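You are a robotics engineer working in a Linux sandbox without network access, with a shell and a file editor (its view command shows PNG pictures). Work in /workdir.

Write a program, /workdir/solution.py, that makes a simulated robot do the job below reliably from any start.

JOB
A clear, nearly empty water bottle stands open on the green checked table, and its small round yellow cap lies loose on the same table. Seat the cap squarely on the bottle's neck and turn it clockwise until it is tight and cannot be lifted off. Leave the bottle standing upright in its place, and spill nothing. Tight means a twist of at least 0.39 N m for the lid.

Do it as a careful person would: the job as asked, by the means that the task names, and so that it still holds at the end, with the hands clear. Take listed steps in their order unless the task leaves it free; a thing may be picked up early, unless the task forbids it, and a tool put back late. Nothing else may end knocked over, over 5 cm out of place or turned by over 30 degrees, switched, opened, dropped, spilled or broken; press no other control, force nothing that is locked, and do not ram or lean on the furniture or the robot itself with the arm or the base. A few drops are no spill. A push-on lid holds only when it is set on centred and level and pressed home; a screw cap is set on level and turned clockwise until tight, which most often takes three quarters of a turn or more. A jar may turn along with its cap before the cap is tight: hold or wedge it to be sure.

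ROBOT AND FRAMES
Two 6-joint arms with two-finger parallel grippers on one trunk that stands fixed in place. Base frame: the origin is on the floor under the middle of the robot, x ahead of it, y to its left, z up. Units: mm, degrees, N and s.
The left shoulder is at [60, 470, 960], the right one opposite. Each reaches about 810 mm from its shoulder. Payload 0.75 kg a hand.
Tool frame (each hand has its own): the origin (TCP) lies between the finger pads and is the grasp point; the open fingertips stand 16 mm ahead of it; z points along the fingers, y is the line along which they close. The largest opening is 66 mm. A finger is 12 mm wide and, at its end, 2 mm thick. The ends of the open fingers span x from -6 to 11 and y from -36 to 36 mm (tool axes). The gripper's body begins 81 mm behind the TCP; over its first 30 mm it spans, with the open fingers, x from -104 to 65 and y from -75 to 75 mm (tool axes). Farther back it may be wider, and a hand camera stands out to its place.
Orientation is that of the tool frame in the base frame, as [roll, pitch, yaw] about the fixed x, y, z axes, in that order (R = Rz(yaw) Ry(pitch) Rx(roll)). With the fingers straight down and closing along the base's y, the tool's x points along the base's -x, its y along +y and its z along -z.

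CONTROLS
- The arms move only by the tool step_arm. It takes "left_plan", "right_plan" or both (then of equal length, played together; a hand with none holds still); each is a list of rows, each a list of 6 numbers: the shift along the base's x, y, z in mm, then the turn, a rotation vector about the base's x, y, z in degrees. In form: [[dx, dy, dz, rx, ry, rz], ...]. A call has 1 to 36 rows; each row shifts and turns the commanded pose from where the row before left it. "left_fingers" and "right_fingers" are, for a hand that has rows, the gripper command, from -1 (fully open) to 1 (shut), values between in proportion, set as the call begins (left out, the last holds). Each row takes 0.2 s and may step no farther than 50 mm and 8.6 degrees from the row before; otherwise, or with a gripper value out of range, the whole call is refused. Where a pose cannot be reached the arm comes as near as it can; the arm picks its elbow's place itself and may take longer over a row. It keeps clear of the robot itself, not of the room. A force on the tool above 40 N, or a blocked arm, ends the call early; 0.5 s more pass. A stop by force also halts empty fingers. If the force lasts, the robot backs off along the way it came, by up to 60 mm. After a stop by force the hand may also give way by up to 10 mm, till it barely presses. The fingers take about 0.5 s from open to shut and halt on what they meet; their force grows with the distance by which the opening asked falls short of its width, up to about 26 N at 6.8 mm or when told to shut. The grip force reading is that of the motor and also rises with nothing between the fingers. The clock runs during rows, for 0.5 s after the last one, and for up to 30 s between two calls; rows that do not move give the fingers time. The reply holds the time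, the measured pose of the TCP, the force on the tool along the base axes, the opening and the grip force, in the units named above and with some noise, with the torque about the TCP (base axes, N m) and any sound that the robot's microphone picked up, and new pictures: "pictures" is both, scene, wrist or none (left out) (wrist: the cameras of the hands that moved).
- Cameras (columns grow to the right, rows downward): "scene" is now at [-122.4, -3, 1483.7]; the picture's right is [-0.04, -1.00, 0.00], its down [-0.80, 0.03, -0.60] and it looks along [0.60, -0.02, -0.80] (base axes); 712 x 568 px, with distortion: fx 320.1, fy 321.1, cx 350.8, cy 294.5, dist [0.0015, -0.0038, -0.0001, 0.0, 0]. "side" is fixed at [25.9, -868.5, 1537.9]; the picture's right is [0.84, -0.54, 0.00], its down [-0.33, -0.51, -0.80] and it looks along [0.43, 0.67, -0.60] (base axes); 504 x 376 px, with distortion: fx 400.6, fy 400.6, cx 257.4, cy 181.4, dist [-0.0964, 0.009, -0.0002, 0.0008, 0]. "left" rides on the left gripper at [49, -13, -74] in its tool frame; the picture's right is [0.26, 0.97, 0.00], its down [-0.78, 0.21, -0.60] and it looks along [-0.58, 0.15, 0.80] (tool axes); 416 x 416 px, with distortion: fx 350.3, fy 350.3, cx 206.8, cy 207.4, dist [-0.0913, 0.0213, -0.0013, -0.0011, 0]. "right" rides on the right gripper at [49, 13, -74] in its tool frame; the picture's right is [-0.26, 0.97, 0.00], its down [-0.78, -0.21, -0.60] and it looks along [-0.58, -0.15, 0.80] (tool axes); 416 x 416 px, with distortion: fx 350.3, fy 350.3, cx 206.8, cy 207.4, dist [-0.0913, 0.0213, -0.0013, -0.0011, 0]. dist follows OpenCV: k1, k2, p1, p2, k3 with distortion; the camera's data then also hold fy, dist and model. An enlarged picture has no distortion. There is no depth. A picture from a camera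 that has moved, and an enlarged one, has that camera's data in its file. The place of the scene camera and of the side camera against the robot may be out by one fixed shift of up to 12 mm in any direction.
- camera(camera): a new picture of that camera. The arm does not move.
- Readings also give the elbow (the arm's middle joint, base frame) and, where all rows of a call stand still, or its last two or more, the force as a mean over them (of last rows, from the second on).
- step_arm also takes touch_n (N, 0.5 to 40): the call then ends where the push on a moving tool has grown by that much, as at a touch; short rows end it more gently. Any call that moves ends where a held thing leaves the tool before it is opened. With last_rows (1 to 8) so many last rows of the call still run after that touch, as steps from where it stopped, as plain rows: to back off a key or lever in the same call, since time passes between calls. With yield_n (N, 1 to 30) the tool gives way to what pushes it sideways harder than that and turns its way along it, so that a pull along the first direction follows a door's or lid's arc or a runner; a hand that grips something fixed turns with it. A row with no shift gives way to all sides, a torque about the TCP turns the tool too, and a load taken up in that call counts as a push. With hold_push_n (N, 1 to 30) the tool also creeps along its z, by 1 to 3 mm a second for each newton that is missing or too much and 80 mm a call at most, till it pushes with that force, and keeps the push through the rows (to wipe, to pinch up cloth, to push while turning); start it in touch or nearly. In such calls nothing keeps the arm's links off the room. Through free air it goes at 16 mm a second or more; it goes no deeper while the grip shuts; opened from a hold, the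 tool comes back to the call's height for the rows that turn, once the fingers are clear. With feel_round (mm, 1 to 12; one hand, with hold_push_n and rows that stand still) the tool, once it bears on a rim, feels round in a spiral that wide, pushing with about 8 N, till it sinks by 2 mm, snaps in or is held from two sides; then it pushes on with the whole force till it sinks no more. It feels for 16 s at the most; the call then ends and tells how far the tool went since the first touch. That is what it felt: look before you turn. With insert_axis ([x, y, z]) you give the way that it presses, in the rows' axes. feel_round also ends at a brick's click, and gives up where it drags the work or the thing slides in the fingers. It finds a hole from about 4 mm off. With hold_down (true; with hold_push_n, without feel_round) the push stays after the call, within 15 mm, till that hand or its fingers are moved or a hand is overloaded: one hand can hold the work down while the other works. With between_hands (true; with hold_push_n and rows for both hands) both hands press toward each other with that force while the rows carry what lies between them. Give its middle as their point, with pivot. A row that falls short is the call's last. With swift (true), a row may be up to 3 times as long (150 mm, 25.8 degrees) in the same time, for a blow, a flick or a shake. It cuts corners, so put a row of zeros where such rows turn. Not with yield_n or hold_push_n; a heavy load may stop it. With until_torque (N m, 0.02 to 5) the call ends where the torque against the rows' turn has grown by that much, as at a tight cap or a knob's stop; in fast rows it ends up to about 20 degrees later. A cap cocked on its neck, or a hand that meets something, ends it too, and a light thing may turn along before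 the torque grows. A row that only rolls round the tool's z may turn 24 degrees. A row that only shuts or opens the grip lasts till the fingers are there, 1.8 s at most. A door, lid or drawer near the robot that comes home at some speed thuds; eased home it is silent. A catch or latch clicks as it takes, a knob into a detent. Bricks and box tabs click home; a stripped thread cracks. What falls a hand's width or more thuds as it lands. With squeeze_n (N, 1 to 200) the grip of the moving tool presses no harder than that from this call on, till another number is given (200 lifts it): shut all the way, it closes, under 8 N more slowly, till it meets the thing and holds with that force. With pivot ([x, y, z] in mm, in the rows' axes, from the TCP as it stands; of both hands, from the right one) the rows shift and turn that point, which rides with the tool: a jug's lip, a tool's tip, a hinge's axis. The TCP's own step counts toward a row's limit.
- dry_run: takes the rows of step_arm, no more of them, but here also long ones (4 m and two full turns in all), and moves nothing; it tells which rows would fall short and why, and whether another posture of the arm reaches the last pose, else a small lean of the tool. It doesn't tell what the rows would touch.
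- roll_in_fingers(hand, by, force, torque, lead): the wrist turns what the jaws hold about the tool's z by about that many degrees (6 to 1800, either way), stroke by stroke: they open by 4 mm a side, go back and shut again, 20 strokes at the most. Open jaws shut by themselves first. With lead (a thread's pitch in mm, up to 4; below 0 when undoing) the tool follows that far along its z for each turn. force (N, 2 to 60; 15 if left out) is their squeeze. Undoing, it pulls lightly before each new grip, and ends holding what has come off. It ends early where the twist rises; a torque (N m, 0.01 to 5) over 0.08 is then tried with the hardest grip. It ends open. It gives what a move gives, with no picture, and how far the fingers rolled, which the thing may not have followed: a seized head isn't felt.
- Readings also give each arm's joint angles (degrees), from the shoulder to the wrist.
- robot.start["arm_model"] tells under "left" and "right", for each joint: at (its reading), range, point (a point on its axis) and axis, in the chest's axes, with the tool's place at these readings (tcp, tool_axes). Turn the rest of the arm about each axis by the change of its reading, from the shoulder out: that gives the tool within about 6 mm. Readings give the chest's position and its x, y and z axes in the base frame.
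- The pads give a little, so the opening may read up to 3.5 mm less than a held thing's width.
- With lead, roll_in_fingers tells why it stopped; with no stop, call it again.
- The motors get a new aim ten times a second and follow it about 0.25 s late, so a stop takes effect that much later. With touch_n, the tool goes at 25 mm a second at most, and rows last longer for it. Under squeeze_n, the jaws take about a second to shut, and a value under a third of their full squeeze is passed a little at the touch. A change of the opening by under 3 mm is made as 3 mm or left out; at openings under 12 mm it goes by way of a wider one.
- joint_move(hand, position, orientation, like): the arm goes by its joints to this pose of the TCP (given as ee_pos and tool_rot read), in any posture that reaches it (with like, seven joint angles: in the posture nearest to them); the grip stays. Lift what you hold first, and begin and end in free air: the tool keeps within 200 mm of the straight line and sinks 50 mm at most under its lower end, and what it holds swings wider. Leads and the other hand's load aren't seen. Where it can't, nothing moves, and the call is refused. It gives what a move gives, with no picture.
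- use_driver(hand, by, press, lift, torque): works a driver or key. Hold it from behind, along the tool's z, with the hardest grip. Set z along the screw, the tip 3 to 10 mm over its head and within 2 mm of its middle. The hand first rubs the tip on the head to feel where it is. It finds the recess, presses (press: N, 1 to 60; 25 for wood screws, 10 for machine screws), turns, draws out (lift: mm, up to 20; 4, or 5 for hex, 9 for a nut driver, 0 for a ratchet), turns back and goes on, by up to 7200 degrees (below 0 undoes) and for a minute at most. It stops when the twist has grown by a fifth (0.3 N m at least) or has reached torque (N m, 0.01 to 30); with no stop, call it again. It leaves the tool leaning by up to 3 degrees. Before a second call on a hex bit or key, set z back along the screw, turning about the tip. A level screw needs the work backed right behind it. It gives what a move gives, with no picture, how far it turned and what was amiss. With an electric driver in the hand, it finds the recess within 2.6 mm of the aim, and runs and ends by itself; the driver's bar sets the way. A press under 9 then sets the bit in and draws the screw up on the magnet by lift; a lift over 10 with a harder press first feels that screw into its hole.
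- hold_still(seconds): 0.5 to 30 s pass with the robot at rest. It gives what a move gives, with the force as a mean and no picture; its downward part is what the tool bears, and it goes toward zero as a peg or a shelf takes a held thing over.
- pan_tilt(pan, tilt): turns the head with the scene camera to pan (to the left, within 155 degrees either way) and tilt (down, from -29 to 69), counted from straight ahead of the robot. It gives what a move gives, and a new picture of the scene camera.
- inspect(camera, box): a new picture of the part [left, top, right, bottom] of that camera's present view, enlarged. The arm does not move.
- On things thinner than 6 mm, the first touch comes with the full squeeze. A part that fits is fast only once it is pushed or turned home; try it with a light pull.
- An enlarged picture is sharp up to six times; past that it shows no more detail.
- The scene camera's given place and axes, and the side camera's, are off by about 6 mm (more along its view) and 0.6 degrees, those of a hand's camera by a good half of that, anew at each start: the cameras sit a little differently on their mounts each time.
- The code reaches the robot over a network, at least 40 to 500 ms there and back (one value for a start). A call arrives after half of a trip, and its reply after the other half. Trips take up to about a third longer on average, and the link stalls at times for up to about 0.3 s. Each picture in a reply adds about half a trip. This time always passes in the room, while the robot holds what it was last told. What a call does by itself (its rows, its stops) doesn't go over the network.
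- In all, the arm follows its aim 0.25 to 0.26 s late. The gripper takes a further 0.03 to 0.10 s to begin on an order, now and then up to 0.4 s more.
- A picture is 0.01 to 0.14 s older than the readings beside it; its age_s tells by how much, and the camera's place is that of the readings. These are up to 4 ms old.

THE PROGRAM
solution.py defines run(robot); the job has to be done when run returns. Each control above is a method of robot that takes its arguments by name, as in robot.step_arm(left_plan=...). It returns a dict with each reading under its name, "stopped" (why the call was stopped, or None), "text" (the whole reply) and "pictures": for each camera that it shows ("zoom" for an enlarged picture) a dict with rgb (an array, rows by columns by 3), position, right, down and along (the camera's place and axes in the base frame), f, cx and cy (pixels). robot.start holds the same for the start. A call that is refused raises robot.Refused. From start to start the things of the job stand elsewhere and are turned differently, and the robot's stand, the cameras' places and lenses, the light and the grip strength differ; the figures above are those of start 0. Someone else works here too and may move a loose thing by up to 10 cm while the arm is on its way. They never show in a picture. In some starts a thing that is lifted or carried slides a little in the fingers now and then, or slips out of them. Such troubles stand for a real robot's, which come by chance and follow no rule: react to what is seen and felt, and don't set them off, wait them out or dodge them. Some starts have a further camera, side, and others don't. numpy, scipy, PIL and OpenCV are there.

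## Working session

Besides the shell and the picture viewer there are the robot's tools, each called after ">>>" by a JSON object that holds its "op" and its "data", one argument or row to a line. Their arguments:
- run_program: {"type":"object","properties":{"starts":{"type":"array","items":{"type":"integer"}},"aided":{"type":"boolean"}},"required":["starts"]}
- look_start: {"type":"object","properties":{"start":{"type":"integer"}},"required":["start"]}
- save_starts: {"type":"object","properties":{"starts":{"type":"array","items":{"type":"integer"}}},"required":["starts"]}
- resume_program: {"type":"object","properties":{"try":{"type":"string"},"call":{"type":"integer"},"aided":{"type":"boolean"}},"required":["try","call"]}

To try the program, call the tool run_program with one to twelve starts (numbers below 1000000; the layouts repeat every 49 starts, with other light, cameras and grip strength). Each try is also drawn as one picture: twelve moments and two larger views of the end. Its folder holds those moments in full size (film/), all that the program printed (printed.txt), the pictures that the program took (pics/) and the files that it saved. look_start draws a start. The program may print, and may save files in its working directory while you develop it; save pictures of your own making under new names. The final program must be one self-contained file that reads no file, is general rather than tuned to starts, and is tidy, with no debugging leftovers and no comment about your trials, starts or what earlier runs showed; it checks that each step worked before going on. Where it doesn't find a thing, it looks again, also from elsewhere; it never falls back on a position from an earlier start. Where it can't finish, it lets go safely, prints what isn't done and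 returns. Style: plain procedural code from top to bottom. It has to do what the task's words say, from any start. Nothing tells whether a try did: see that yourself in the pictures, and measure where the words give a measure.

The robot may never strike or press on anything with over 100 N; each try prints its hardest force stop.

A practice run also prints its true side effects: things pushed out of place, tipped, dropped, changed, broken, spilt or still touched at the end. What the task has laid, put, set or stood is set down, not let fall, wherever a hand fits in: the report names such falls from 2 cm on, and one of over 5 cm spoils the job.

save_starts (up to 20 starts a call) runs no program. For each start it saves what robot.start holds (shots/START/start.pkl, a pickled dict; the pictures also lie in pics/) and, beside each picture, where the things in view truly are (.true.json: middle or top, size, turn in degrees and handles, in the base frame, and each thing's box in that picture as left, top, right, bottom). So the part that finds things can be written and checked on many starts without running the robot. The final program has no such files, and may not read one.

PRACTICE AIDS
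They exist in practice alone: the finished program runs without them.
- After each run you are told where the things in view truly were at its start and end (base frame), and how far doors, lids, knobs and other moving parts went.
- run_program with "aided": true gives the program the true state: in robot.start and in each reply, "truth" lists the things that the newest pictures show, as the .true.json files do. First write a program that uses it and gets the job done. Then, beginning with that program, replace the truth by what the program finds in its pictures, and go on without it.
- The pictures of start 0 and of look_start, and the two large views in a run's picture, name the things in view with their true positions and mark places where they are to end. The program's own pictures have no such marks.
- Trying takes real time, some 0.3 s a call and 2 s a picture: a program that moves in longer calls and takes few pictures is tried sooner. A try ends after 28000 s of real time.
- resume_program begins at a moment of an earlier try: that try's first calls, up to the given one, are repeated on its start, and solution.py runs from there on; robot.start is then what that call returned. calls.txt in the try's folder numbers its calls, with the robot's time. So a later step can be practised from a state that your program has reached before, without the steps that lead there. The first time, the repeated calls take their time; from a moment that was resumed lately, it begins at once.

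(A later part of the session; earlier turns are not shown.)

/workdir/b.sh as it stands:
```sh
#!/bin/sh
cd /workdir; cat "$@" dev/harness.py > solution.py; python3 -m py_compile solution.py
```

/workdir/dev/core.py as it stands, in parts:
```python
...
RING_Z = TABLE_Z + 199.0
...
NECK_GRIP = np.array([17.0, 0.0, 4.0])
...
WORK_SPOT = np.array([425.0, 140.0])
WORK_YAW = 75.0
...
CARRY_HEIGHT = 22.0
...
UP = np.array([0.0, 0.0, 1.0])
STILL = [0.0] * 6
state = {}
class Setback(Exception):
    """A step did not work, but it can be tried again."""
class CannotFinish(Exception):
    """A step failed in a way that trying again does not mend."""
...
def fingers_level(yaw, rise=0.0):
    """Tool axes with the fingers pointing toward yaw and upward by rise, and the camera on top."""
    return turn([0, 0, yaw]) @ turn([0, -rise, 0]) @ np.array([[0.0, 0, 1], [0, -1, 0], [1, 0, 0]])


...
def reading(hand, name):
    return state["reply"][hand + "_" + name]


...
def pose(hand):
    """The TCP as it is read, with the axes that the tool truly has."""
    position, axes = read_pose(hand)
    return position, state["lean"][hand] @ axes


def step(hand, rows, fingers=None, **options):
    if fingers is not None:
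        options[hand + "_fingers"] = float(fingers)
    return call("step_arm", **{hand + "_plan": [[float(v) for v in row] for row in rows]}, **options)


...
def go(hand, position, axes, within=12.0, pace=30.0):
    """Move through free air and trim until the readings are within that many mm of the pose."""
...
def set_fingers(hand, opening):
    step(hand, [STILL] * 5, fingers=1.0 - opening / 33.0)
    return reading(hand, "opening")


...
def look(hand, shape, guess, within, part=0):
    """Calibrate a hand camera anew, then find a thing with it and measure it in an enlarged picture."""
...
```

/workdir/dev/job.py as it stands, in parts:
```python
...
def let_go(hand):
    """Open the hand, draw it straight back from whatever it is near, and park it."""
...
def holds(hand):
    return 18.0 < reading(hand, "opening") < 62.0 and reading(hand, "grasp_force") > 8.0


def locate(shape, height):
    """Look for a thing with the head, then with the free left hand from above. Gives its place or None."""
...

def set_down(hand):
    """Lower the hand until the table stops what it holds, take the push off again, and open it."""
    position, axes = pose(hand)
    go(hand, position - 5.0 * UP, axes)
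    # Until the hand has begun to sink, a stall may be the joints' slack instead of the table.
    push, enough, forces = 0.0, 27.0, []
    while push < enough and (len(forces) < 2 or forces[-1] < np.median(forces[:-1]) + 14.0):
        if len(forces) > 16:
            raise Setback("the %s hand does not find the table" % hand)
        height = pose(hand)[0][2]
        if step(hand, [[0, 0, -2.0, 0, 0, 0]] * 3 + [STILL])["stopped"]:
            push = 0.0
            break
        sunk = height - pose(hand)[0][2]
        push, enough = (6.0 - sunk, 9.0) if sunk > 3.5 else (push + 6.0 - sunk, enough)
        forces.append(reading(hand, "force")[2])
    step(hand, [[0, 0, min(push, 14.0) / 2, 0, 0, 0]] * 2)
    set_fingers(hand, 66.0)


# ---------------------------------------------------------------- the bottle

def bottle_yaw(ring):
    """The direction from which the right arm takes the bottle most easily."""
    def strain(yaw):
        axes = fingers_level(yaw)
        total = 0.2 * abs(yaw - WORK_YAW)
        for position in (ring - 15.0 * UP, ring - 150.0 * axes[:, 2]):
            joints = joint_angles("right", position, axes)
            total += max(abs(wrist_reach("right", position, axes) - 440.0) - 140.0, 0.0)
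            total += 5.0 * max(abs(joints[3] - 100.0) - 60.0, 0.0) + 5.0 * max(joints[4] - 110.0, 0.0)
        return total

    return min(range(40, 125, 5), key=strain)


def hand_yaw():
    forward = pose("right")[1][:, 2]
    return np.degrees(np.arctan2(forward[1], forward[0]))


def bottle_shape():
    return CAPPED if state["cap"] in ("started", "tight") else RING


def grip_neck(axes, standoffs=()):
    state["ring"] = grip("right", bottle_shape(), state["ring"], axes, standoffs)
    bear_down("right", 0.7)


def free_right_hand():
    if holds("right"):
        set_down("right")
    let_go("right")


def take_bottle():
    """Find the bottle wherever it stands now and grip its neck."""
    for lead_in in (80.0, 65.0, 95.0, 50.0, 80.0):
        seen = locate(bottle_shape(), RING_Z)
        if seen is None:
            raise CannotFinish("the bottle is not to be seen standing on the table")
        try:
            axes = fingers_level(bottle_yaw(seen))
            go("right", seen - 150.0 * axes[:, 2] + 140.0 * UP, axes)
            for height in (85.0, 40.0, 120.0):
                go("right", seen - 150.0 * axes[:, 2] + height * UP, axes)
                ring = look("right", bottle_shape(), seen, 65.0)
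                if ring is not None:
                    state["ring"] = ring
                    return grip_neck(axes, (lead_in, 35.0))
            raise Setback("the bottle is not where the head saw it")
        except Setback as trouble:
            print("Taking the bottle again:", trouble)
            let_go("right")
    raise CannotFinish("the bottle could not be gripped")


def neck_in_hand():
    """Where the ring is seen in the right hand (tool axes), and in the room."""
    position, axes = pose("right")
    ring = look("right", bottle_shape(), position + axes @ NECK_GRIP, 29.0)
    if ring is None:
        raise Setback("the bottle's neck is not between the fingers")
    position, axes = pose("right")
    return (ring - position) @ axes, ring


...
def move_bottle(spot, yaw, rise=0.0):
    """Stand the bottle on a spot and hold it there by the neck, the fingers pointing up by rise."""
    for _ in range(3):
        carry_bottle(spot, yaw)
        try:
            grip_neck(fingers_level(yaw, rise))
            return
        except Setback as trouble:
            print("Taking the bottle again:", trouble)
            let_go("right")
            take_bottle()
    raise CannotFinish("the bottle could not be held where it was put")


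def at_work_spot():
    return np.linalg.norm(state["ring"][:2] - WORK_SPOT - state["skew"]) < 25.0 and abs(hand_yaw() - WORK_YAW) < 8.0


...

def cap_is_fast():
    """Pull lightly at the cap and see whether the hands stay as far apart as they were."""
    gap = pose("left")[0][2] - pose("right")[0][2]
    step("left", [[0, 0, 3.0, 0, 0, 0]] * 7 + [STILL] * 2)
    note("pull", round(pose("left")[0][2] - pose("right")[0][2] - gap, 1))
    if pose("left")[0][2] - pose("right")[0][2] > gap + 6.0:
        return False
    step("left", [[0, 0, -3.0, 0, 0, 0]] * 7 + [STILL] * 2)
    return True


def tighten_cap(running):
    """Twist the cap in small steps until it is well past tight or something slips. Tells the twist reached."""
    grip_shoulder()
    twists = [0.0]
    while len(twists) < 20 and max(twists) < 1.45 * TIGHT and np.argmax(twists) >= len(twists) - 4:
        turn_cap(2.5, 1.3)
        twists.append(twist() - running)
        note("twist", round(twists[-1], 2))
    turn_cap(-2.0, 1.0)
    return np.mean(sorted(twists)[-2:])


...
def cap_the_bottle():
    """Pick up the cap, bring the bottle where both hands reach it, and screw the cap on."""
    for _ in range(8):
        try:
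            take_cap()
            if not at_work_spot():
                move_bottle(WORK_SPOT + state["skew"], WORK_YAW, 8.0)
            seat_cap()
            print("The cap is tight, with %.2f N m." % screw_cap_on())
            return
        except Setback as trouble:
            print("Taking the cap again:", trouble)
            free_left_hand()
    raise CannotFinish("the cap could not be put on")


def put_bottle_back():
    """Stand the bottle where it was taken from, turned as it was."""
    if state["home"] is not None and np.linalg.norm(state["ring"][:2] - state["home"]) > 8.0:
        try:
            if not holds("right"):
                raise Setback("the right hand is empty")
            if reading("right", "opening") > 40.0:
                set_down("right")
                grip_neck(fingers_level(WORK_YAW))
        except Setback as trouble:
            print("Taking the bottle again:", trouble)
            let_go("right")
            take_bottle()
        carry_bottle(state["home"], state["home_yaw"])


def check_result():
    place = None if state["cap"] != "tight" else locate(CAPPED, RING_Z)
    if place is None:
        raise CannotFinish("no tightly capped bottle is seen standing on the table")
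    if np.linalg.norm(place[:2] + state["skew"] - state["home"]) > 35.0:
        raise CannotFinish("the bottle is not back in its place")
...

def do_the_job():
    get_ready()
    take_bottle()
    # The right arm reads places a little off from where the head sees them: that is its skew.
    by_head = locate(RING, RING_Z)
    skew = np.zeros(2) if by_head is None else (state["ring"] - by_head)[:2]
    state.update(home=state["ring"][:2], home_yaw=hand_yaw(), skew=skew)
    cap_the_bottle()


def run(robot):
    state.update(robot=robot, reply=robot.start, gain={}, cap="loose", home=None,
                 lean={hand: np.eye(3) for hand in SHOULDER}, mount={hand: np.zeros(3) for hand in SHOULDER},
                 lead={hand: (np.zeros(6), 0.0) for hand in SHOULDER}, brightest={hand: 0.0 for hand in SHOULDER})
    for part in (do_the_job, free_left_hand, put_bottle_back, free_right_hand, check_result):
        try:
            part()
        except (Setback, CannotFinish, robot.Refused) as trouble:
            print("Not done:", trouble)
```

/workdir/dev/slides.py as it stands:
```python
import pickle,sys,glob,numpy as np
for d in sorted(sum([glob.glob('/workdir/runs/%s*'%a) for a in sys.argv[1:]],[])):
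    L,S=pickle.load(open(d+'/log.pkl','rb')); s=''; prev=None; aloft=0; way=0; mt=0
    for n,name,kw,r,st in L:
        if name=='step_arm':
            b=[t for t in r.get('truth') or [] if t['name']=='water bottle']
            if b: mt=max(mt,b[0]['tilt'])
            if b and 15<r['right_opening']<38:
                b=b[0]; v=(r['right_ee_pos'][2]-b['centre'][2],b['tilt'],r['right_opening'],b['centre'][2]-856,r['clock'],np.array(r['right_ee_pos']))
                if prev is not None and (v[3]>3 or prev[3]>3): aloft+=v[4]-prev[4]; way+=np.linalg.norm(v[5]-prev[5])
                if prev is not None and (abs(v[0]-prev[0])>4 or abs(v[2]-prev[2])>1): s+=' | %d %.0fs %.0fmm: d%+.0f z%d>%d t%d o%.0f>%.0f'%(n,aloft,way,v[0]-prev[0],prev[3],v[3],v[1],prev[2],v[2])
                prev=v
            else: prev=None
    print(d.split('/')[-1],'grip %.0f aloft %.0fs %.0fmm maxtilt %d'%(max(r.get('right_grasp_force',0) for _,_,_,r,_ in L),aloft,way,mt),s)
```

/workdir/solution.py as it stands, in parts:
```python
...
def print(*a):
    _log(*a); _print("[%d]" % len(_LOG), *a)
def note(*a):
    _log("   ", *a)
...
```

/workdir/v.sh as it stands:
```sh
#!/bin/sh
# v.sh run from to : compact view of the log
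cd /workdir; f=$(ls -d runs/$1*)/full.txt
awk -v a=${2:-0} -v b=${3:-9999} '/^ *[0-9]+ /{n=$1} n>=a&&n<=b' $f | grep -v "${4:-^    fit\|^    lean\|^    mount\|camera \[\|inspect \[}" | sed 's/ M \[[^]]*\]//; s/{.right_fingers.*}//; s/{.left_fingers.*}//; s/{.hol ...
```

```bash
cd /workdir && cp dev/job.py dev/job3.py && python3 - <<'E'
import re
p='dev/job.py'; s=open(p).read()
def sub(a,b):
    global s
    assert s.count(a)==1,(s.count(a),a); s=s.replace(a,b)
def between(a,b,new):
    global s
    i=s.index(a); j=s.index(b,i); s=s[:i]+new+s[j:]
between('def set_down(hand):','# ---------------------------------------------------------------- the bottle','''def set_down(hand):
    """Lower the hand until the table stops what it holds, take the push off again, and open it."""
    position, axes = pose(hand)
    go(hand, position - 5.0 * UP, axes)
    # Until the hand has begun to sink, a stall may be the joints' slack instead of the table.
    push, enough = 0.0, 27.0
    for _ in range(17):
        if reading(hand, "force")[2] > 18.0:
            push = enough
        if push >= enough:
            break
        height = pose(hand)[0][2]
        if step(hand, [[0, 0, -2.0, 0, 0, 0]] * 3 + [STILL])["stopped"]:
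            push = 0.0
            break
        sunk = height - pose(hand)[0][2]
        push, enough = (6.0 - sunk, 9.0) if sunk > 3.5 else (push + 6.0 - sunk, enough)
    else:
        raise Setback("the %s hand does not find the table" % hand)
    step(hand, [[0, 0, min(push, 14.0) / 2, 0, 0, 0]] * 2)
    set_fingers(hand, 66.0)


''')
sub('''def bottle_yaw(ring):
    """The direction from which the right arm takes the bottle most easily."""''','''def bottle_yaw(ring, liked=WORK_YAW):
    """The direction nearest to the liked one from which the right arm takes the bottle with ease."""''')
sub('0.2 * abs(yaw - WORK_YAW)','0.2 * abs(yaw - liked)')
sub('''def take_bottle():
    """Find the bottle wherever it stands now and grip its neck."""''','''def take_bottle(yaw=WORK_YAW, rise=0.0):
    """Find the bottle wherever it stands now and grip its neck, the fingers pointing up by rise."""''')
sub('axes = fingers_level(bottle_yaw(seen))','axes = fingers_level(bottle_yaw(seen, yaw), rise)')
between('def neck_in_hand():','def at_work_spot():','''def grip_bottle_anew(yaw, rise=0.0):
    """Stand the bottle where it is and grip its neck again."""
    try:
        if not holds("right"):
            raise Setback("the right hand is empty")
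        set_down("right")
        position, axes = pose("right")
        state["ring"] = np.r_[(position + axes @ NECK_GRIP)[:2], state["ring"][2]]
        grip_neck(fingers_level(yaw, rise))
    except Setback as trouble:
        print("Taking the bottle again:", trouble)
        let_go("right")
        take_bottle(yaw, rise)


def check_bottle_held(opening):
    """Feel and see that the neck still lies in the right hand as it was gripped."""
    position, axes = pose("right")
    gripped = position + axes @ NECK_GRIP
    ring = None if abs(reading("right", "opening") - opening) > 3.0 else look("right", bottle_shape(), gripped, 29.0)
    position, axes = pose("right")
    if ring is None or (ring - position) @ axes[:, 0] < NECK_GRIP[0] - 8.0:
        raise Setback("the bottle has slid in the fingers")


def carry_bottle(spot, yaw):
    """Carry the bottle low over the table to a spot, in short legs with a check after each."""
    for _ in range(15):
        try:
            position, axes = pose("right")
            start, start_yaw = position + axes @ NECK_GRIP + CARRY_HEIGHT * UP, hand_yaw()
            way, opening = np.r_[spot - start[:2], 0.0], reading("right", "opening")
            for share in np.r_[np.linspace(0.0, 1.0, int(np.linalg.norm(way) / 40.0) + 2), 1.0]:
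                axes = fingers_level(start_yaw + share * (yaw - start_yaw))
                go("right", start + share * way - axes @ NECK_GRIP, axes, 9.0, 12.0)
                check_bottle_held(opening)
            return
        except Setback as trouble:
            print("Gripping the bottle again:", trouble)
            grip_bottle_anew(hand_yaw())
    raise CannotFinish("the bottle could not be carried")


def move_bottle(spot, yaw, rise=0.0):
    """Stand the bottle on a spot and hold it there by the neck."""
    carry_bottle(spot, yaw)
    grip_bottle_anew(yaw, rise)


''')
between('def cap_is_fast():','def tighten_cap(','''def cap_is_fast():
    """Pull lightly at the cap: it is fast if the left hand is held back, or if the bottle comes along."""
    def gauge():
        return np.array([pose("left")[0][2], pose("right")[0][2], reading("right", "opening")])

    before = gauge()
    step("left", [[0, 0, 3.0, 0, 0, 0]] * 7 + [STILL] * 2)
    left_rise, right_rise, right_widening = gauge() - before
    note("pull", "%.0f/%.0f/%.0f" % (left_rise, right_rise, right_widening))
    step("left", [[0, 0, -3.0, 0, 0, 0]] * 7 + [STILL] * 2)
    return left_rise < 6.0 or right_rise > 3.0 or right_widening > 1.5


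''')
sub('''            if not at_work_spot():
                move_bottle(WORK_SPOT + state["skew"], WORK_YAW, 8.0)
''','''            for _ in range(3):
                if not at_work_spot():
                    move_bottle(WORK_SPOT + state["skew"], WORK_YAW, 8.0)
''')
between('def put_bottle_back():','def do_the_job():','''def put_bottle_back():
    """Stand the bottle where it was taken from, turned as it was, and see with the head that it is there."""
    if state["home"] is None:
        return
    for _ in range(3):
        if np.linalg.norm(state["ring"][:2] - state["home"]) > 8.0:
            grip_bottle_anew(hand_yaw() if holds("right") else state["home_yaw"])
            carry_bottle(state["home"], state["home_yaw"])
        free_right_hand()
        seen = locate(bottle_shape(), RING_Z)
        if seen is None:
            raise CannotFinish("the bottle is not to be seen standing on the table")
        state["ring"][:2] = seen[:2] + state["skew"]
        miss = np.linalg.norm(state["ring"][:2] - state["home"])
        if miss < 20.0:
            print("The bottle stands in its place, within %.0f mm." % np.ceil(miss))
            return
    raise CannotFinish("the bottle stands %.0f mm from its place" % miss)


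''')
sub('home=state["ring"][:2], home_yaw','home=state["ring"][:2].copy(), home_yaw')
sub('(do_the_job, free_left_hand, put_bottle_back, free_right_hand, check_result)','(do_the_job, free_left_hand, put_bottle_back, free_right_hand)')
open(p,'w').write(s)
E
./b.sh dev/core.py dev/job.py && python3 -m pyflakes solution.py 2>/dev/null
```

```text
(no output)
```

>>> {"op": "run_program", "data": {
  "starts": [18,19,20,21,22,23,24,25,26,27,28,29],
  "aided": true
}}

```text
start 18: the program ran to its end; ended at 272 s after 233 calls; force stops 0; side effects: none; picture: runs/031_start18/film.png
truly, at the start (base frame, mm): water bottle middle [399.0, -126.0, 856.0], turned -69.0 degrees; lid middle [450.0, 150.0, 756.0], turned -90.0 degrees; pen button middle [537.0, -67.0, 755.0], slid to -0.0 (shut 0.0, open 5.0)
truly, at the end (base frame, mm): water bottle middle [401.0, -121.0, 856.0], turned -71.0 degrees; lid middle [401.0, -121.0, 960.0], turned 58.0 degrees; notebook leaf middle [654.0, -322.0, 750.0], its own corners [[561.0, -257.0, 750.0], [561.0, -387.0, 750.0], [746.0, -387.0, 752.0], [746.0, -257.0, 752.0]], 100% lying open
truly, parts that move: pen button slides from 0 (shut) to 5 (open) mm: -0 at the start, -0 to -0 on the way, -0 at the end; printer power button slides from 0 (shut) to 2 (open) mm: -0 at the start, -0 to -0 on the way, -0 at the end; printer test button slides from 0 (shut) to 2 (open) mm: -0 at the start, -0 to -0 on the way, -0 at the end; printer feed button slides from 0 (shut) to 2 (open) mm: -0 at the start, -0 to -0 on the way, -0 at the end; printer lid turns from 0 (shut) to 112 (open) degrees: 0.3 at the start, 0.3 to 0.3 on the way, 0.3 at the end; lid release button slides from 0 (shut) to 3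 (open) mm: -0 at the start, -0 to -0 on the way, -0 at the end; dispenser roller turns from 0 (shut) to 360 (open) degrees: 0 at the start, 0 to 0 on the way, 0 at the end; dispenser roller turns from 0 (shut) to 360 (open) degrees: 0 at the start, 0 to 0 on the way, 0 at the end
[167] The cap is tight, with 0.58 N m.
[231] The bottle stands in its place, within 5 mm.

start 19: the program ran to its end; ended at 602 s after 486 calls; force stops 0; side effects: none; picture: runs/031_start19/film.png
truly, at the start (base frame, mm): water bottle middle [553.0, -45.0, 856.0], turned 118.0 degrees; lid middle [400.0, 50.0, 756.0], turned -90.0 degrees; pen button middle [487.0, -167.0, 755.0], slid to -0.0 (shut 0.0, open 5.0); ballpoint pen middle [554.0, -148.0, 755.0], turned -73.0 degrees
truly, at the end (base frame, mm): water bottle middle [550.0, -43.0, 856.0], turned 115.0 degrees; notebook leaf middle [604.0, -422.0, 750.0], its own corners [[511.0, -357.0, 750.0], [511.0, -487.0, 750.0], [696.0, -487.0, 752.0], [696.0, -357.0, 752.0]], 100% lying open; lid middle [550.0, -43.0, 960.0], turned 57.0 degrees; packing tape roll middle [577.0, 452.0, 776.0], turned -38.0 degrees; pen button middle [487.0, -167.0, 755.0], slid to -0.0 (shut 0.0, open 5.0); tape dispenser middle [609.0, 433.0, 783.0], turned -38.0 degrees; packing tape roll middle [594.0, 321.0, 776.0], turned -34.0 degrees; ballpoint pen middle [554.0, -148.0, 755.0], turned -73.0 degrees
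truly, parts that move: pen button slides from 0 (shut) to 5 (open) mm: -0 at the start, -0 to -0 on the way, -0 at the end; dispenser roller turns from 0 (shut) to 360 (open) degrees: 0 at the start, 0 to 0 on the way, 0 at the end; printer power button slides from 0 (shut) to 2 (open) mm: -0 at the start, -0 to -0 on the way, -0 at the end; printer lid turns from 0 (shut) to 112 (open) degrees: 0.3 at the start, 0.3 to 0.3 on the way, 0.3 at the end; lid release button slides from 0 (shut) to 3 (open) mm: -0 at the start, -0 to -0 on the way, -0 at the end; printer test button slides from 0 (shut) to 2 (open) mm: -0 at the start, -0 to -0 on the way, -0 at the end; printer feed button slides from 0 (shut) to 2 (open) mm: -0 at the start, -0 to -0 on the way, -0 at the end; dispenser roller turns from 0 (shut) to 360 (open) degrees: 0 at the start, 0 to 0 on the way, 0 at the end
[18] Taking the bottle again: the thing before the right hand is not where it was
[68] Gripping the bottle again: the bottle has slid in the fingers
[98] Gripping the bottle again: the bottle has slid in the fingers
[192] Gripping the bottle again: the bottle has slid in the fingers
[366] The cap is tight, with 0.55 N m.
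[394] Gripping the bottle again: the bottle has slid in the fingers
[417] Gripping the bottle again: the bottle has slid in the fingers
[484] The bottle stands in its place, within 3 mm.

start 20: the program ran to its end; ended at 402 s after 352 calls; force stops 0; side effects: none; picture: runs/031_start20/film.png
truly, at the start (base frame, mm): water bottle middle [474.0, -108.0, 856.0], turned 143.0 degrees; lid middle [500.0, 100.0, 756.0], turned -90.0 degrees
truly, at the end (base frame, mm): water bottle middle [477.0, -110.0, 856.0], turned 136.0 degrees; lid middle [477.0, -110.0, 960.0], turned 43.0 degrees
truly, parts that move: pen button slides from 0 (shut) to 5 (open) mm: -0 at the start, -0 to -0 on the way, -0 at the end; printer lid turns from 0 (shut) to 112 (open) degrees: 0.3 at the start, 0.3 to 0.3 on the way, 0.3 at the end; lid release button slides from 0 (shut) to 3 (open) mm: -0 at the start, -0 to -0 on the way, -0 at the end; printer power button slides from 0 (shut) to 2 (open) mm: -0 at the start, -0 to -0 on the way, -0 at the end; printer test button slides from 0 (shut) to 2 (open) mm: -0 at the start, -0 to -0 on the way, -0 at the end; printer feed button slides from 0 (shut) to 2 (open) mm: -0 at the start, -0 to -0 on the way, -0 at the end; dispenser roller turns from 0 (shut) to 360 (open) degrees: 0 at the start, 0 to 0 on the way, 0 at the end; dispenser roller turns from 0 (shut) to 360 (open) degrees: 0 at the start, 0 to 0 on the way, 0 at the end
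[63] Gripping the bottle again: the bottle has slid in the fingers
[86] Gripping the bottle again: the bottle has slid in the fingers
[229] The cap is tight, with 0.54 N m.
[274] Gripping the bottle again: the bottle has slid in the fingers
[303] Gripping the bottle again: the bottle has slid in the fingers
[350] The bottle stands in its place, within 4 mm.

start 21: the program ran to its end; ended at 459 s after 387 calls; force stops 0; side effects: none; picture: runs/031_start21/film.png
truly, at the start (base frame, mm): water bottle middle [477.0, -77.0, 856.0], turned -81.0 degrees; lid middle [450.0, 50.0, 756.0], turned -90.0 degrees
truly, at the end (base frame, mm): water bottle middle [475.0, -76.0, 856.0], turned -84.0 degrees; lid middle [475.0, -76.0, 960.0], turned 47.0 degrees; notebook leaf middle [654.0, -421.0, 750.0], its own corners [[562.0, -357.0, 750.0], [562.0, -487.0, 750.0], [746.0, -486.0, 752.0], [746.0, -356.0, 752.0]], 100% lying open; pen button middle [537.0, -167.0, 755.0], slid to -0.0 (shut 0.0, open 5.0); packing tape roll middle [627.0, 452.0, 776.0], turned -38.0 degrees
truly, parts that move: pen button slides from 0 (shut) to 5 (open) mm: -0 at the start, -0 to -0 on the way, -0 at the end; printer power button slides from 0 (shut) to 2 (open) mm: -0 at the start, -0 to -0 on the way, -0 at the end; printer test button slides from 0 (shut) to 2 (open) mm: -0 at the start, -0 to -0 on the way, -0 at the end; printer feed button slides from 0 (shut) to 2 (open) mm: -0 at the start, -0 to -0 on the way, -0 at the end; printer lid turns from 0 (shut) to 112 (open) degrees: 0.3 at the start, 0.3 to 0.3 on the way, 0.3 at the end; lid release button slides from 0 (shut) to 3 (open) mm: -0 at the start, -0 to -0 on the way, -0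 at the end; dispenser roller turns from 0 (shut) to 360 (open) degrees: 0 at the start, 0 to 0 on the way, 0 at the end; dispenser roller turns from 0 (shut) to 360 (open) degrees: 0 at the start, 0 to 0 on the way, 0 at the end
[104] Gripping the bottle again: the bottle has slid in the fingers
[126] Gripping the bottle again: the bottle has slid in the fingers
[268] The cap is tight, with 0.61 N m.
[302] Gripping the bottle again: the bottle has slid in the fingers
[331] Gripping the bottle again: the bottle has slid in the fingers
[385] The bottle stands in its place, within 3 mm.

start 22: the program ran to its end; ended at 324 s after 227 calls; force stops 0; side effects: none; picture: runs/031_start22/film.png
truly, at the start (base frame, mm): water bottle middle [393.0, -57.0, 856.0], turned 4.0 degrees; lid middle [400.0, 150.0, 756.0], turned -90.0 degrees; ballpoint pen middle [554.0, -48.0, 755.0], turned -73.0 degrees
truly, at the end (base frame, mm): water bottle middle [394.0, -56.0, 856.0], turned 3.0 degrees; lid middle [394.0, -56.0, 960.0], turned 61.0 degrees; notebook leaf middle [604.0, -322.0, 750.0], its own corners [[511.0, -257.0, 750.0], [511.0, -387.0, 750.0], [696.0, -387.0, 752.0], [696.0, -257.0, 752.0]], 100% lying open; packing tape roll middle [594.0, 421.0, 776.0], turned -34.0 degrees; packing tape roll middle [577.0, 552.0, 776.0], turned -38.0 degrees; tape dispenser middle [627.0, 404.0, 783.0], turned -34.0 degrees; tape dispenser middle [609.0, 533.0, 783.0], turned -38.0 degrees
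truly, parts that move: printer power button slides from 0 (shut) to 2 (open) mm: -0 at the start, -0 to -0 on the way, -0 at the end; printer test button slides from 0 (shut) to 2 (open) mm: -0 at the start, -0 to -0 on the way, -0 at the end; printer feed button slides from 0 (shut) to 2 (open) mm: -0 at the start, -0 to -0 on the way, -0 at the end; pen button slides from 0 (shut) to 5 (open) mm: -0 at the start, -0 to -0 on the way, -0 at the end; printer lid turns from 0 (shut) to 112 (open) degrees: 0.3 at the start, 0.3 to 0.3 on the way, 0.3 at the end; lid release button slides from 0 (shut) to 3 (open) mm: -0 at the start, -0 to -0 on the way, -0 at the end; dispenser roller turns from 0 (shut) to 360 (open) degrees: 0 at the start, 0 to 0 on the way, 0 at the end; dispenser roller turns from 0 (shut) to 360 (open) degrees: 0 at the start, 0 to 0 on the way, 0 at the end
[162] The cap is tight, with 0.57 N m.
[225] The bottle stands in its place, within 3 mm.

start 23: the program ran to its end; ended at 577 s after 350 calls; force stops 0; side effects: none; picture: runs/031_start23/film.png
truly, at the start (base frame, mm): water bottle middle [405.0, -96.0, 856.0], turned -6.0 degrees; lid middle [450.0, 100.0, 756.0], turned -90.0 degrees; pen button middle [537.0, -117.0, 755.0], slid to -0.0 (shut 0.0, open 5.0); ballpoint pen middle [604.0, -98.0, 755.0], turned -73.0 degrees
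truly, at the end (base frame, mm): water bottle middle [409.0, -100.0, 856.0], turned -8.0 degrees; lid middle [409.0, -100.0, 960.0], turned 57.0 degrees; notebook leaf middle [654.0, -371.0, 750.0], its own corners [[562.0, -307.0, 750.0], [562.0, -437.0, 750.0], [746.0, -436.0, 752.0], [746.0, -306.0, 752.0]], 100% lying open
truly, parts that move: pen button slides from 0 (shut) to 5 (open) mm: -0 at the start, -0 to -0 on the way, -0 at the end; printer power button slides from 0 (shut) to 2 (open) mm: -0 at the start, -0 to -0 on the way, -0 at the end; printer test button slides from 0 (shut) to 2 (open) mm: -0 at the start, -0 to -0 on the way, -0 at the end; printer feed button slides from 0 (shut) to 2 (open) mm: -0 at the start, -0 to -0 on the way, -0 at the end; printer lid turns from 0 (shut) to 112 (open) degrees: 0.3 at the start, 0.3 to 0.3 on the way, 0.3 at the end; lid release button slides from 0 (shut) to 3 (open) mm: -0 at the start, -0 to -0 on the way, -0 at the end; dispenser roller turns from 0 (shut) to 360 (open) degrees: 0 at the start, 0 to 0 on the way, 0 at the end; dispenser roller turns from 0 (shut) to 360 (open) degrees: 0 at the start, 0 to 0 on the way, 0 at the end
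[197] The cap is tight, with 0.58 N m.
[230] Gripping the bottle again: the bottle has slid in the fingers
[251] Gripping the bottle again: the bottle has slid in the fingers
[283] Gripping the bottle again: the bottle has slid in the fingers
[348] The bottle stands in its place, within 7 mm.

start 24: the program ran to its end; ended at 324 s after 288 calls; force stops 0; side effects: none; picture: runs/031_start24/film.png
truly, at the start (base frame, mm): water bottle middle [418.0, -142.0, 856.0], turned -47.0 degrees; lid middle [400.0, 150.0, 756.0], turned -90.0 degrees; pen button middle [487.0, -67.0, 755.0], slid to -0.0 (shut 0.0, open 5.0); ballpoint pen middle [554.0, -48.0, 755.0], turned -73.0 degrees
truly, at the end (base frame, mm): water bottle middle [419.0, -140.0, 856.0], turned -51.0 degrees; lid middle [419.0, -140.0, 960.0], turned 53.0 degrees; notebook leaf middle [604.0, -322.0, 750.0], its own corners [[511.0, -257.0, 750.0], [511.0, -387.0, 750.0], [696.0, -387.0, 752.0], [696.0, -257.0, 752.0]], 100% lying open; packing tape roll middle [594.0, 421.0, 776.0], turned -34.0 degrees; packing tape roll middle [577.0, 552.0, 776.0], turned -38.0 degrees; tape dispenser middle [627.0, 404.0, 783.0], turned -34.0 degrees; tape dispenser middle [609.0, 533.0, 783.0], turned -38.0 degrees
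truly, parts that move: pen button slides from 0 (shut) to 5 (open) mm: -0 at the start, -0 to -0 on the way, -0 at the end; printer lid turns from 0 (shut) to 112 (open) degrees: 0.3 at the start, 0.3 to 0.3 on the way, 0.3 at the end; printer power button slides from 0 (shut) to 2 (open) mm: -0 at the start, -0 to -0 on the way, -0 at the end; printer test button slides from 0 (shut) to 2 (open) mm: -0 at the start, -0 to -0 on the way, -0 at the end; printer feed button slides from 0 (shut) to 2 (open) mm: -0 at the start, -0 to -0 on the way, -0 at the end; lid release button slides from 0 (shut) to 3 (open) mm: -0 at the start, -0 to -0 on the way, -0 at the end; dispenser roller turns from 0 (shut) to 360 (open) degrees: 0 at the start, 0 to 0 on the way, 0 at the end; dispenser roller turns from 0 (shut) to 360 (open) degrees: 0 at the start, 0 to 0 on the way, 0 at the end
[186] The cap is tight, with 0.57 N m.
[212] Gripping the bottle again: the bottle has slid in the fingers
[286] The bottle stands in its place, within 3 mm.

start 25: the program ran to its end; ended at 373 s after 318 calls; force stops 0; side effects: none; picture: runs/031_start25/film.png
truly, at the start (base frame, mm): water bottle middle [590.0, -33.0, 856.0], turned -175.0 degrees; lid middle [450.0, 50.0, 756.0], turned -90.0 degrees; pen button middle [537.0, -167.0, 755.0], slid to -0.0 (shut 0.0, open 5.0)
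truly, at the end (base frame, mm): water bottle middle [588.0, -33.0, 856.0], turned -177.0 degrees; lid middle [588.0, -33.0, 960.0], turned 47.0 degrees; pen button middle [537.0, -167.0, 755.0], slid to -0.0 (shut 0.0, open 5.0); notebook leaf middle [654.0, -422.0, 750.0], its own corners [[561.0, -357.0, 750.0], [561.0, -487.0, 750.0], [746.0, -487.0, 752.0], [746.0, -357.0, 752.0]], 100% lying open; ballpoint pen middle [604.0, -148.0, 755.0], turned -73.0 degrees; packing tape roll middle [627.0, 452.0, 776.0], turned -38.0 degrees
truly, parts that move: pen button slides from 0 (shut) to 5 (open) mm: -0 at the start, -0 to -0 on the way, -0 at the end; printer power button slides from 0 (shut) to 2 (open) mm: -0 at the start, -0 to -0 on the way, -0 at the end; printer test button slides from 0 (shut) to 2 (open) mm: -0 at the start, -0 to -0 on the way, -0 at the end; printer feed button slides from 0 (shut) to 2 (open) mm: -0 at the start, -0 to -0 on the way, -0 at the end; printer lid turns from 0 (shut) to 112 (open) degrees: 0.3 at the start, 0.3 to 0.3 on the way, 0.3 at the end; lid release button slides from 0 (shut) to 3 (open) mm: -0 at the start, -0 to -0 on the way, -0 at the end; dispenser roller turns from 0 (shut) to 360 (open) degrees: 0 at the start, 0 to 0 on the way, 0 at the end; dispenser roller turns from 0 (shut) to 360 (open) degrees: 0 at the start, 0 to 0 on the way, 0 at the end
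[249] The cap is tight, with 0.57 N m.
[316] The bottle stands in its place, within 4 mm.

start 26: the program ran to its end; ended at 294 s after 249 calls; force stops 0; side effects: none; picture: runs/031_start26/film.png
truly, at the start (base frame, mm): water bottle middle [534.0, -100.0, 856.0], turned 105.0 degrees; lid middle [500.0, 100.0, 756.0], turned -90.0 degrees
truly, at the end (base frame, mm): water bottle middle [534.0, -97.0, 856.0], turned 104.0 degrees; lid middle [534.0, -97.0, 960.0], turned 49.0 degrees
truly, parts that move: printer power button slides from 0 (shut) to 2 (open) mm: -0 at the start, -0 to -0 on the way, -0 at the end; printer test button slides from 0 (shut) to 2 (open) mm: -0 at the start, -0 to -0 on the way, -0 at the end; printer feed button slides from 0 (shut) to 2 (open) mm: -0 at the start, -0 to -0 on the way, -0 at the end; pen button slides from 0 (shut) to 5 (open) mm: -0 at the start, -0 to -0 on the way, -0 at the end; printer lid turns from 0 (shut) to 112 (open) degrees: 0.3 at the start, 0.3 to 0.3 on the way, 0.3 at the end; lid release button slides from 0 (shut) to 3 (open) mm: -0 at the start, -0 to -0 on the way, -0 at the end; dispenser roller turns from 0 (shut) to 360 (open) degrees: 0 at the start, 0 to 0 on the way, 0 at the end; dispenser roller turns from 0 (shut) to 360 (open) degrees: 0 at the start, 0 to 0 on the way, 0 at the end
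[173] The cap is tight, with 0.57 N m.
[247] The bottle stands in its place, within 4 mm.

start 27: the program ran to its end; ended at 426 s after 310 calls; force stops 0; side effects: none; picture: runs/031_start27/film.png
truly, at the start (base frame, mm): water bottle middle [358.0, -48.0, 856.0], turned 62.0 degrees; lid middle [450.0, 100.0, 756.0], turned -90.0 degrees; pen button middle [537.0, -117.0, 755.0], slid to -0.0 (shut 0.0, open 5.0)
truly, at the end (base frame, mm): water bottle middle [355.0, -45.0, 856.0], turned 61.0 degrees; lid middle [355.0, -45.0, 960.0], turned 65.0 degrees; notebook leaf middle [654.0, -372.0, 750.0], its own corners [[561.0, -307.0, 750.0], [561.0, -437.0, 750.0], [746.0, -437.0, 752.0], [746.0, -307.0, 752.0]], 100% lying open
truly, parts that move: pen button slides from 0 (shut) to 5 (open) mm: -0 at the start, -0 to -0 on the way, -0 at the end; printer power button slides from 0 (shut) to 2 (open) mm: -0 at the start, -0 to -0 on the way, -0 at the end; printer lid turns from 0 (shut) to 112 (open) degrees: 0.3 at the start, 0.3 to 0.3 on the way, 0.3 at the end; printer feed button slides from 0 (shut) to 2 (open) mm: -0 at the start, -0 to -0 on the way, -0 at the end; printer test button slides from 0 (shut) to 2 (open) mm: -0 at the start, -0 to -0 on the way, -0 at the end; lid release button slides from 0 (shut) to 3 (open) mm: -0 at the start, -0 to -0 on the way, -0 at the end; dispenser roller turns from 0 (shut) to 360 (open) degrees: 0 at the start, 0 to 0 on the way, 0 at the end; dispenser roller turns from 0 (shut) to 360 (open) degrees: 0 at the start, 0 to 0 on the way, 0 at the end
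[40] Gripping the bottle again: the bottle has slid in the fingers
[236] The cap is tight, with 0.55 N m.
[308] The bottle stands in its place, within 7 mm.

start 28: the program ran to its end; ended at 378 s after 306 calls; force stops 0; side effects: none; picture: runs/031_start28/film.png
truly, at the start (base frame, mm): water bottle middle [409.0, -99.0, 856.0], turned -81.0 degrees; pen button middle [587.0, -117.0, 755.0], slid to -0.0 (shut 0.0, open 5.0); lid middle [500.0, 100.0, 756.0], turned -90.0 degrees
truly, at the end (base frame, mm): water bottle middle [411.0, -99.0, 856.0], turned -79.0 degrees; lid middle [411.0, -99.0, 960.0], turned 54.0 degrees
truly, parts that move: pen button slides from 0 (shut) to 5 (open) mm: -0 at the start, -0 to -0 on the way, -0 at the end; printer lid turns from 0 (shut) to 112 (open) degrees: 0.3 at the start, 0.3 to 0.3 on the way, 0.3 at the end; printer power button slides from 0 (shut) to 2 (open) mm: -0 at the start, -0 to -0 on the way, -0 at the end; printer test button slides from 0 (shut) to 2 (open) mm: -0 at the start, -0 to -0 on the way, -0 at the end; printer feed button slides from 0 (shut) to 2 (open) mm: -0 at the start, -0 to -0 on the way, -0 at the end; lid release button slides from 0 (shut) to 3 (open) mm: -0 at the start, -0 to -0 on the way, -0 at the end; dispenser roller turns from 0 (shut) to 360 (open) degrees: 0 at the start, 0 to 0 on the way, 0 at the end; dispenser roller turns from 0 (shut) to 360 (open) degrees: 0 at the start, 0 to 0 on the way, 0 at the end
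[182] The cap is tight, with 0.53 N m.
[208] Gripping the bottle again: the bottle has slid in the fingers
[235] Gripping the bottle again: the bottle has slid in the fingers
[304] The bottle stands in its place, within 1 mm.

start 29: the program ran to its end; ended at 413 s after 367 calls; force stops 0; side effects: none; picture: runs/031_start29/film.png
truly, at the start (base frame, mm): water bottle middle [418.0, -13.0, 856.0], turned -148.0 degrees; lid middle [400.0, 100.0, 756.0], turned -90.0 degrees; pen button middle [487.0, -117.0, 755.0], slid to -0.0 (shut 0.0, open 5.0); ballpoint pen middle [554.0, -98.0, 755.0], turned -73.0 degrees
truly, at the end (base frame, mm): water bottle middle [405.0, -3.0, 856.0], turned -157.0 degrees; notebook leaf middle [604.0, -371.0, 750.0], its own corners [[512.0, -307.0, 750.0], [512.0, -437.0, 750.0], [696.0, -436.0, 752.0], [696.0, -306.0, 752.0]], 100% lying open; lid middle [405.0, -3.0, 960.0], turned 41.0 degrees; packing tape roll middle [577.0, 502.0, 776.0], turned -38.0 degrees; pen button middle [487.0, -117.0, 755.0], slid to -0.0 (shut 0.0, open 5.0); packing tape roll middle [594.0, 371.0, 776.0], turned -34.0 degrees; tape dispenser middle [609.0, 483.0, 783.0], turned -38.0 degrees; tape dispenser middle [627.0, 354.0, 783.0], turned -34.0 degrees
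truly, parts that move: pen button slides from 0 (shut) to 5 (open) mm: -0 at the start, -0 to -0 on the way, -0 at the end; dispenser roller turns from 0 (shut) to 360 (open) degrees: 0 at the start, 0 to 0 on the way, 0 at the end; printer power button slides from 0 (shut) to 2 (open) mm: -0 at the start, -0 to -0 on the way, -0 at the end; printer test button slides from 0 (shut) to 2 (open) mm: -0 at the start, -0 to -0 on the way, -0 at the end; printer feed button slides from 0 (shut) to 2 (open) mm: -0 at the start, -0 to -0 on the way, -0 at the end; lid release button slides from 0 (shut) to 3 (open) mm: -0 at the start, -0 to -0 on the way, -0 at the end; printer lid turns from 0 (shut) to 112 (open) degrees: 0.3 at the start, 0.3 to 0.3 on the way, 0.3 at the end; dispenser roller turns from 0 (shut) to 360 (open) degrees: 0 at the start, 0 to 0 on the way, 0 at the end
[45] Gripping the bottle again: the bottle has slid in the fingers
[127] Gripping the bottle again: the bottle has slid in the fingers
[144] Gripping the bottle again: the bottle has slid in the fingers
[186] Gripping the bottle again: the bottle has slid in the fingers
[301] The cap is tight, with 0.57 N m.
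[365] The bottle stands in its place, within 17 mm.
```

```bash
cd /workdir && python3 dev/sum.py 031 | cut -c1-420; python3 dev/slides.py 031 | cut -c1-330; python3 dev/ends.py 031 | cut -c1-200
```

```text
031_start18 grip [34.0, 33.5] skew [-11.   2.] tilt 4 lift 34.0  
    (-3.7,1.8,26,t-1,s0.9) (-1.4,1.8,27,t-0,s0.9) (-0.1,1.0,25,t-1,s1.0) S0.4 T56 T110 T165 T220 T257 -.09 .4 .4 .4 .38 .53 .56 .59 P13/13/0
031_start19 grip [27.7, 27.7] skew [-34.  10.] tilt 3 lift 33.0  
    (-1.7,2.1,30,t0,s1.0) (-2.4,2.7,26,t0,s1.0) (-1.0,1.8,25,t0,s0.9) (0.3,1.7,25,t0,s0.9) (-0.4,0.3,25,t0,s0.9) (0.3,2.4,26,t-0,s0.9) (-1.3,0.6,24,t0,s0.9) (-1.1,0.4,26,t0,s1.0) (0.2,1.1,24,t1,s0.9) S0.3 T55 T110 T164 T220 T258 .02 .46 .49 .6 P13/13/0
031_start20 grip [28.6, 28.6] skew [-6.  8.] tilt 3 lift 31.0  
    (-3.1,2.6,31,t0,s0.7) (-3.9,3.2,28,t-2,s0.6) (-0.9,1.8,24,t-0,s0.9) (-0.4,0.9,25,t2,s0.6) S2.0 S-0.6 T56 T110 T165 T219 T257 .01 .43 .42 .39 .5 .57 P12/12/-0
031_start21 grip [29.7, 29.6] skew [ 0. -5.] tilt 4 lift 29.0  
    (-5.7,2.3,35,t0,s0.8) (-4.7,2.6,31,t-0,s0.9) (-4.9,3.0,26,t-0,s0.9) (-2.4,1.9,26,t-0,s0.9) (-0.9,0.7,24,t-0,s1.0) S2.4 S-0.5 T55 T110 T165 T221 T257 -.06 .41 .53 .56 .66 P13/13/0
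031_start22 grip [33.7, 33.8] skew [-10.   5.] tilt 2 lift 37.0  
    (-1.5,2.0,31,t2,s0.8) (-2.4,3.0,26,t-0,s0.8) (-0.2,1.5,25,t0,s0.7) S1.7 T56 T110 T165 T220 T257 .08 .39 .38 .47 .56 .58 P12/12/0
031_start23 grip [32.7, 32.7] skew [-33.   6.] tilt 7 lift 36.0  
    (0.4,3.9,29,t-1,s0.9) (-0.6,3.8,25,t-1,s0.9) (-0.4,2.0,26,t-1,s0.9) (0.4,0.9,23,t-1,s0.9) (-1.2,1.3,24,t-0,s0.8) (0.1,0.5,25,t-0,s0.9) S-0.7 T56 T111 T166 T220 T254 -.04 .36 .39 .43 .4 .56 .6 P12/12/0
031_start24 grip [32.6, 32.6] skew [-27.  12.] tilt 3 lift 33.0  
    (-2.4,2.4,31,t0,s0.7) (-3.3,2.0,26,t0,s0.7) (0.1,1.8,26,t0,s0.8) (-0.9,1.2,23,t0,s0.7) S1.3 T56 T110 T165 T220 T257 -.06 .43 .46 .5 .5 .55 .44 .59 P13/9/3
031_start25 grip [33.8, 34.0] skew [21. -2.] tilt 2 lift 38.0  
    (-7.1,2.4,32,t2,s0.8) (-7.8,1.9,27,t1,s0.7) (-7.8,0.0,29,t-9,s0.5) (-2.8,0.5,22,t-1,s0.9) (-0.0,1.5,22,t-0,s0.9) S0.8 T56 T111 T165 T221 T259 .04 .44 .5 .54 .59 P13/13/0
031_start26 grip [33.6, 33.6] skew [-6. 10.] tilt 2 lift 33.0  
    (-1.5,3.8,31,t1,s0.8) (-1.8,3.6,26,t0,s0.8) (-0.7,0.6,25,t0,s0.8) S-0.3 T55 T110 T165 T220 T254 -.08 .41 .43 .54 .6 P14/14/0
031_start27 grip [27.5, 27.9] skew [-19.  -0.] tilt 2 lift 36.0  
    (-4.5,2.4,31,t-0,s0.7) (-5.2,2.6,24,t-1,s0.9) (-1.0,0.9,26,t-1,s0.8) (-0.5,1.8,25,t-1,s0.9) (-0.3,1.9,24,t-0,s0.9) (-0.1,0.9,23,t-0,s0.9) S2.3 S-0.1 T56 T111 T165 T221 T256 .31 .47 .53 .57 P13/13/0
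031_start28 grip [30.5, 30.6] skew [-26.   4.] tilt 2 lift 35.0  
    (-3.4,0.9,29,t-1,s0.8) (-3.7,1.2,27,t-1,s0.8) (-1.0,1.1,25,t-1,s0.8) (-1.5,0.8,24,t-1,s0.8) (-0.3,0.6,22,t-1,s0.8) S0.7 T55 T111 T165 T220 T259 .14 .45 .48 .58 P12/12/0
031_start29 grip [33.9, 33.8] skew [ 19. -13.] tilt 6 lift 35.0  
    (-0.5,1.3,29,t-1,s0.9) (-0.7,2.3,23,t-1,s0.9) (-0.1,0.9,26,t-1,s0.8) S0.4 T56 T111 T165 T221 T258 .02 .46 .5 .45 .53 .6 P12/12/0
031_start18 grip 34 aloft 50s 612mm maxtilt 4  | 60 4s 52mm: d+1 z14>20 t4 o35>34
031_start19 grip 28 aloft 92s 926mm maxtilt 3  | 68 9s 50mm: d+28 z14>1 t1 o30>24 | 98 9s 50mm: d+22 z1>1 t1 o29>22 | 192 34s 272mm: d+12 z0>1 t2 o30>23 | 394 65s 638mm: d+10 z1>1 t1 o31>24 | 417 65s 638mm: d+19 z1>1 t0 o30>27
031_start20 grip 29 aloft 69s 699mm maxtilt 3  | 63 3s 23mm: d+20 z7>2 t0 o30>23 | 86 5s 28mm: d+19 z1>1 t0 o29>23 | 262 35s 417mm: d+3 z28>26 t3 o30>27 | 274 43s 565mm: d+4 z31>21 t1 o27>25 | 303 56s 632mm: d+25 z12>1 t1 o31>27
031_start21 grip 30 aloft 103s 918mm maxtilt 4  | 104 24s 164mm: d+10 z0>1 t2 o30>23 | 126 27s 221mm: d+6 z18>17 t2 o30>26 | 298 64s 659mm: d+4 z25>23 t1 o28>26 | 302 67s 699mm: d+3 z23>22 t2 o26>24 | 331 83s 817mm: d+7 z25>20 t3 o31>27
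031_start22 grip 34 aloft 55s 480mm maxtilt 2 
031_start23 grip 33 aloft 97s 591mm maxtilt 7  | 230 35s 262mm: d+25 z3>1 t1 o31>27 | 251 44s 291mm: d+16 z4>4 t7 o33>29 | 281 49s 299mm: d+23 z2>1 t1 o30>27
031_start24 grip 33 aloft 66s 690mm maxtilt 3  | 211 29s 323mm: d+8 z1>1 t2 o31>25 | 244 42s 439mm: d+2 z27>28 t2 o30>27
031_start25 grip 34 aloft 87s 924mm maxtilt 2  | 128 42s 410mm: d+4 z20>15 t1 o29>26 | 292 76s 868mm: d+4 z24>17 t1 o29>27
031_start26 grip 34 aloft 53s 640mm maxtilt 2 
031_start27 grip 28 aloft 80s 704mm maxtilt 2  | 40 0s 0mm: d+18 z1>1 t2 o28>23
031_start28 grip 31 aloft 55s 569mm maxtilt 2  | 206 25s 276mm: d+22 z1>1 t0 o30>29 | 235 25s 276mm: d+11 z1>1 t1 o31>25
031_start29 grip 34 aloft 88s 811mm maxtilt 6  | 45 8s 52mm: d+5 z18>20 t3 o29>25 | 127 32s 231mm: d+9 z1>4 t2 o30>25 | 144 35s 236mm: d+19 z1>1 t0 o30>24 | 186 53s 545mm: d+8 z14>4 t1 o29>24
031_start18 shift [2. 5. 0.] yaw -2.0 calls 233 clock 272  
031_start19 shift [-3.  2.  0.] yaw -3.0 calls 486 clock 602  
031_start20 shift [ 3. -2.  0.] yaw -7.0 calls 352 clock 402  
031_start21 shift [-2.  1.  0.] yaw -3.0 calls 387 clock 459  
031_start22 shift [1. 1. 0.] yaw -1.0 calls 227 clock 324  
031_start23 shift [ 4. -4.  0.] yaw -2.0 calls 350 clock 576  
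031_start24 shift [1. 2. 0.] yaw -4.0 calls 288 clock 324  
031_start25 shift [-2.  0.  0.] yaw -2.0 calls 318 clock 373  
031_start26 shift [0. 3. 0.] yaw -1.0 calls 249 clock 294  
031_start27 shift [-3.  3.  0.] yaw -1.0 calls 310 clock 426  
031_start28 shift [2. 0. 0.] yaw 2.0 calls 306 clock 378  
031_start29 shift [-13.  10.   0.] yaw -9.0 calls 367 clock 413  
```

```bash
cd /workdir && ./v.sh 031_start19 8 30 "xxxx" | cut -c1-170
```

```text
 8 inspect ['scene',[190,180,511,437]]
 9 inspect ['scene',[308,194,427,289]]
 fit ring 758 0.37 [569.6 -48.5 960.2] 1.0
 10 17.8 R [546.3,-192.2,1085.1] q7 63.3 F [-15.7,-4.0,-0.2] op 66.0/0.1 | bottle [553,-45,856] y118 t0 | lid [400,50,756] y-90 t0
 11 19.3 R [546.9,-194.5,1030.5] q7 53.9 F [2.7,2.3,5.4] op 66.0/0.0 | bottle [553,-45,856] y118 t0 | lid [400,50,756] y-90 t0
 12 camera ['right']
 mount right [ 8.3 -0. -5.7] [-0.1 -0.4 0.1 0.4]
 lean right [0.8 0.8 0.8 0.8 0.8] [ 1.3 1.1 -0.4] [ 32.7 -14.1 8.2] 2587
 13 inspect ['right',[153,98,329,274]]
 fit ring 1295 0.37 [549.2 -39.8 946. ] 1.0
 14 inspect ['right',[159,157,229,227]]
 fit ring 8270 0.37 [549.3 -39.2 945.4] 1.0
 15 23.2 R [523.0,-119.4,940.4] q7 38.2 F [-12.5,-6.4,4.8] op 66.0/0.2 | bottle [553,-45,856] y118 t0 | lid [400,50,756] y-90 t0
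 16 24.5 R [525.9,-118.7,943.9] q7 38.2 F [-10.0,-3.8,1.5] op 66.0/0.0 | bottle [553,-45,856] y118 t0 | lid [400,50,756] y-90 t0
 17 camera ['right']
 mount right [ 8.2 -0.2 -5.4] [-0.2 -0.7 0.1 0.6]
 lean right [0.8 0.8 0.7 0.8 0.8] [ 1.1 1.2 -0.5] [ 32.2 -12.2 8.7] 3266
 18 inspect ['right',[142,30,286,174]]
 fit ring 6542 0.47 [545.7 -62.9 956. ] 0.59
Taking the bottle again: the thing before the right hand is not where it was
 19 27.2 R [526.5,-118.9,944.3] q7 38.2 F [-8.6,-3.2,0.9] op 66.0/0.1 | bottle [553,-45,856] y118 t0 | lid [400,50,756] y-90 t0
 20 29.7 R [503.1,-205.8,942.2] q7 34.9 F [13.6,4.0,-9.3] op 66.0/0.1 | bottle [553,-45,856] y118 t0 | lid [400,50,756] y-90 t0
 21 31.8 R [509.9,-204.9,1080.2] q7 57.4 F [0.4,-0.7,-9.1] op 66.0/0.1 | bottle [553,-45,856] y118 t0 | lid [400,50,756] y-90 t0
 22 34.5 R [420.3,-402.1,1113.8] q7 59.0 F [13.3,-3.4,-2.4] op 66.0/0.0 | bottle [553,-45,856] y118 t0
 23 pan_tilt [0,48]
 24 camera ['scene']
 25 inspect ['scene',[190,180,511,437]]
 26 inspect ['scene',[308,194,427,289]]
 fit ring 756 0.38 [569.3 -48.5 960.4] 1.0
 27 39.8 R [543.4,-192.8,1089.0] q7 62.5 F [-15.8,-5.6,0.8] op 66.0/0.0 | bottle [553,-45,856] y118 t0 | lid [400,50,756] y-90 t0
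 28 41.3 R [543.8,-195.2,1033.6] q7 53.0 F [2.2,1.1,5.6] op 66.0/0.0 | bottle [553,-45,856] y118 t0 | lid [400,50,756] y-90 t0
 29 camera ['right']
 mount right [ 8. -0.2 -5.9] [-0.1 -0.5 0.1 0.4]
 lean right [0. 0.8 0.8 0.8 0.8] [ 1.2 1.2 -0.3] [ 33.6 -12.9 10.9] 2553
 30 inspect ['right',[155,97,329,272]]
 fit ring 1265 0.37 [548.8 -39.6 945.4] 1.0
```

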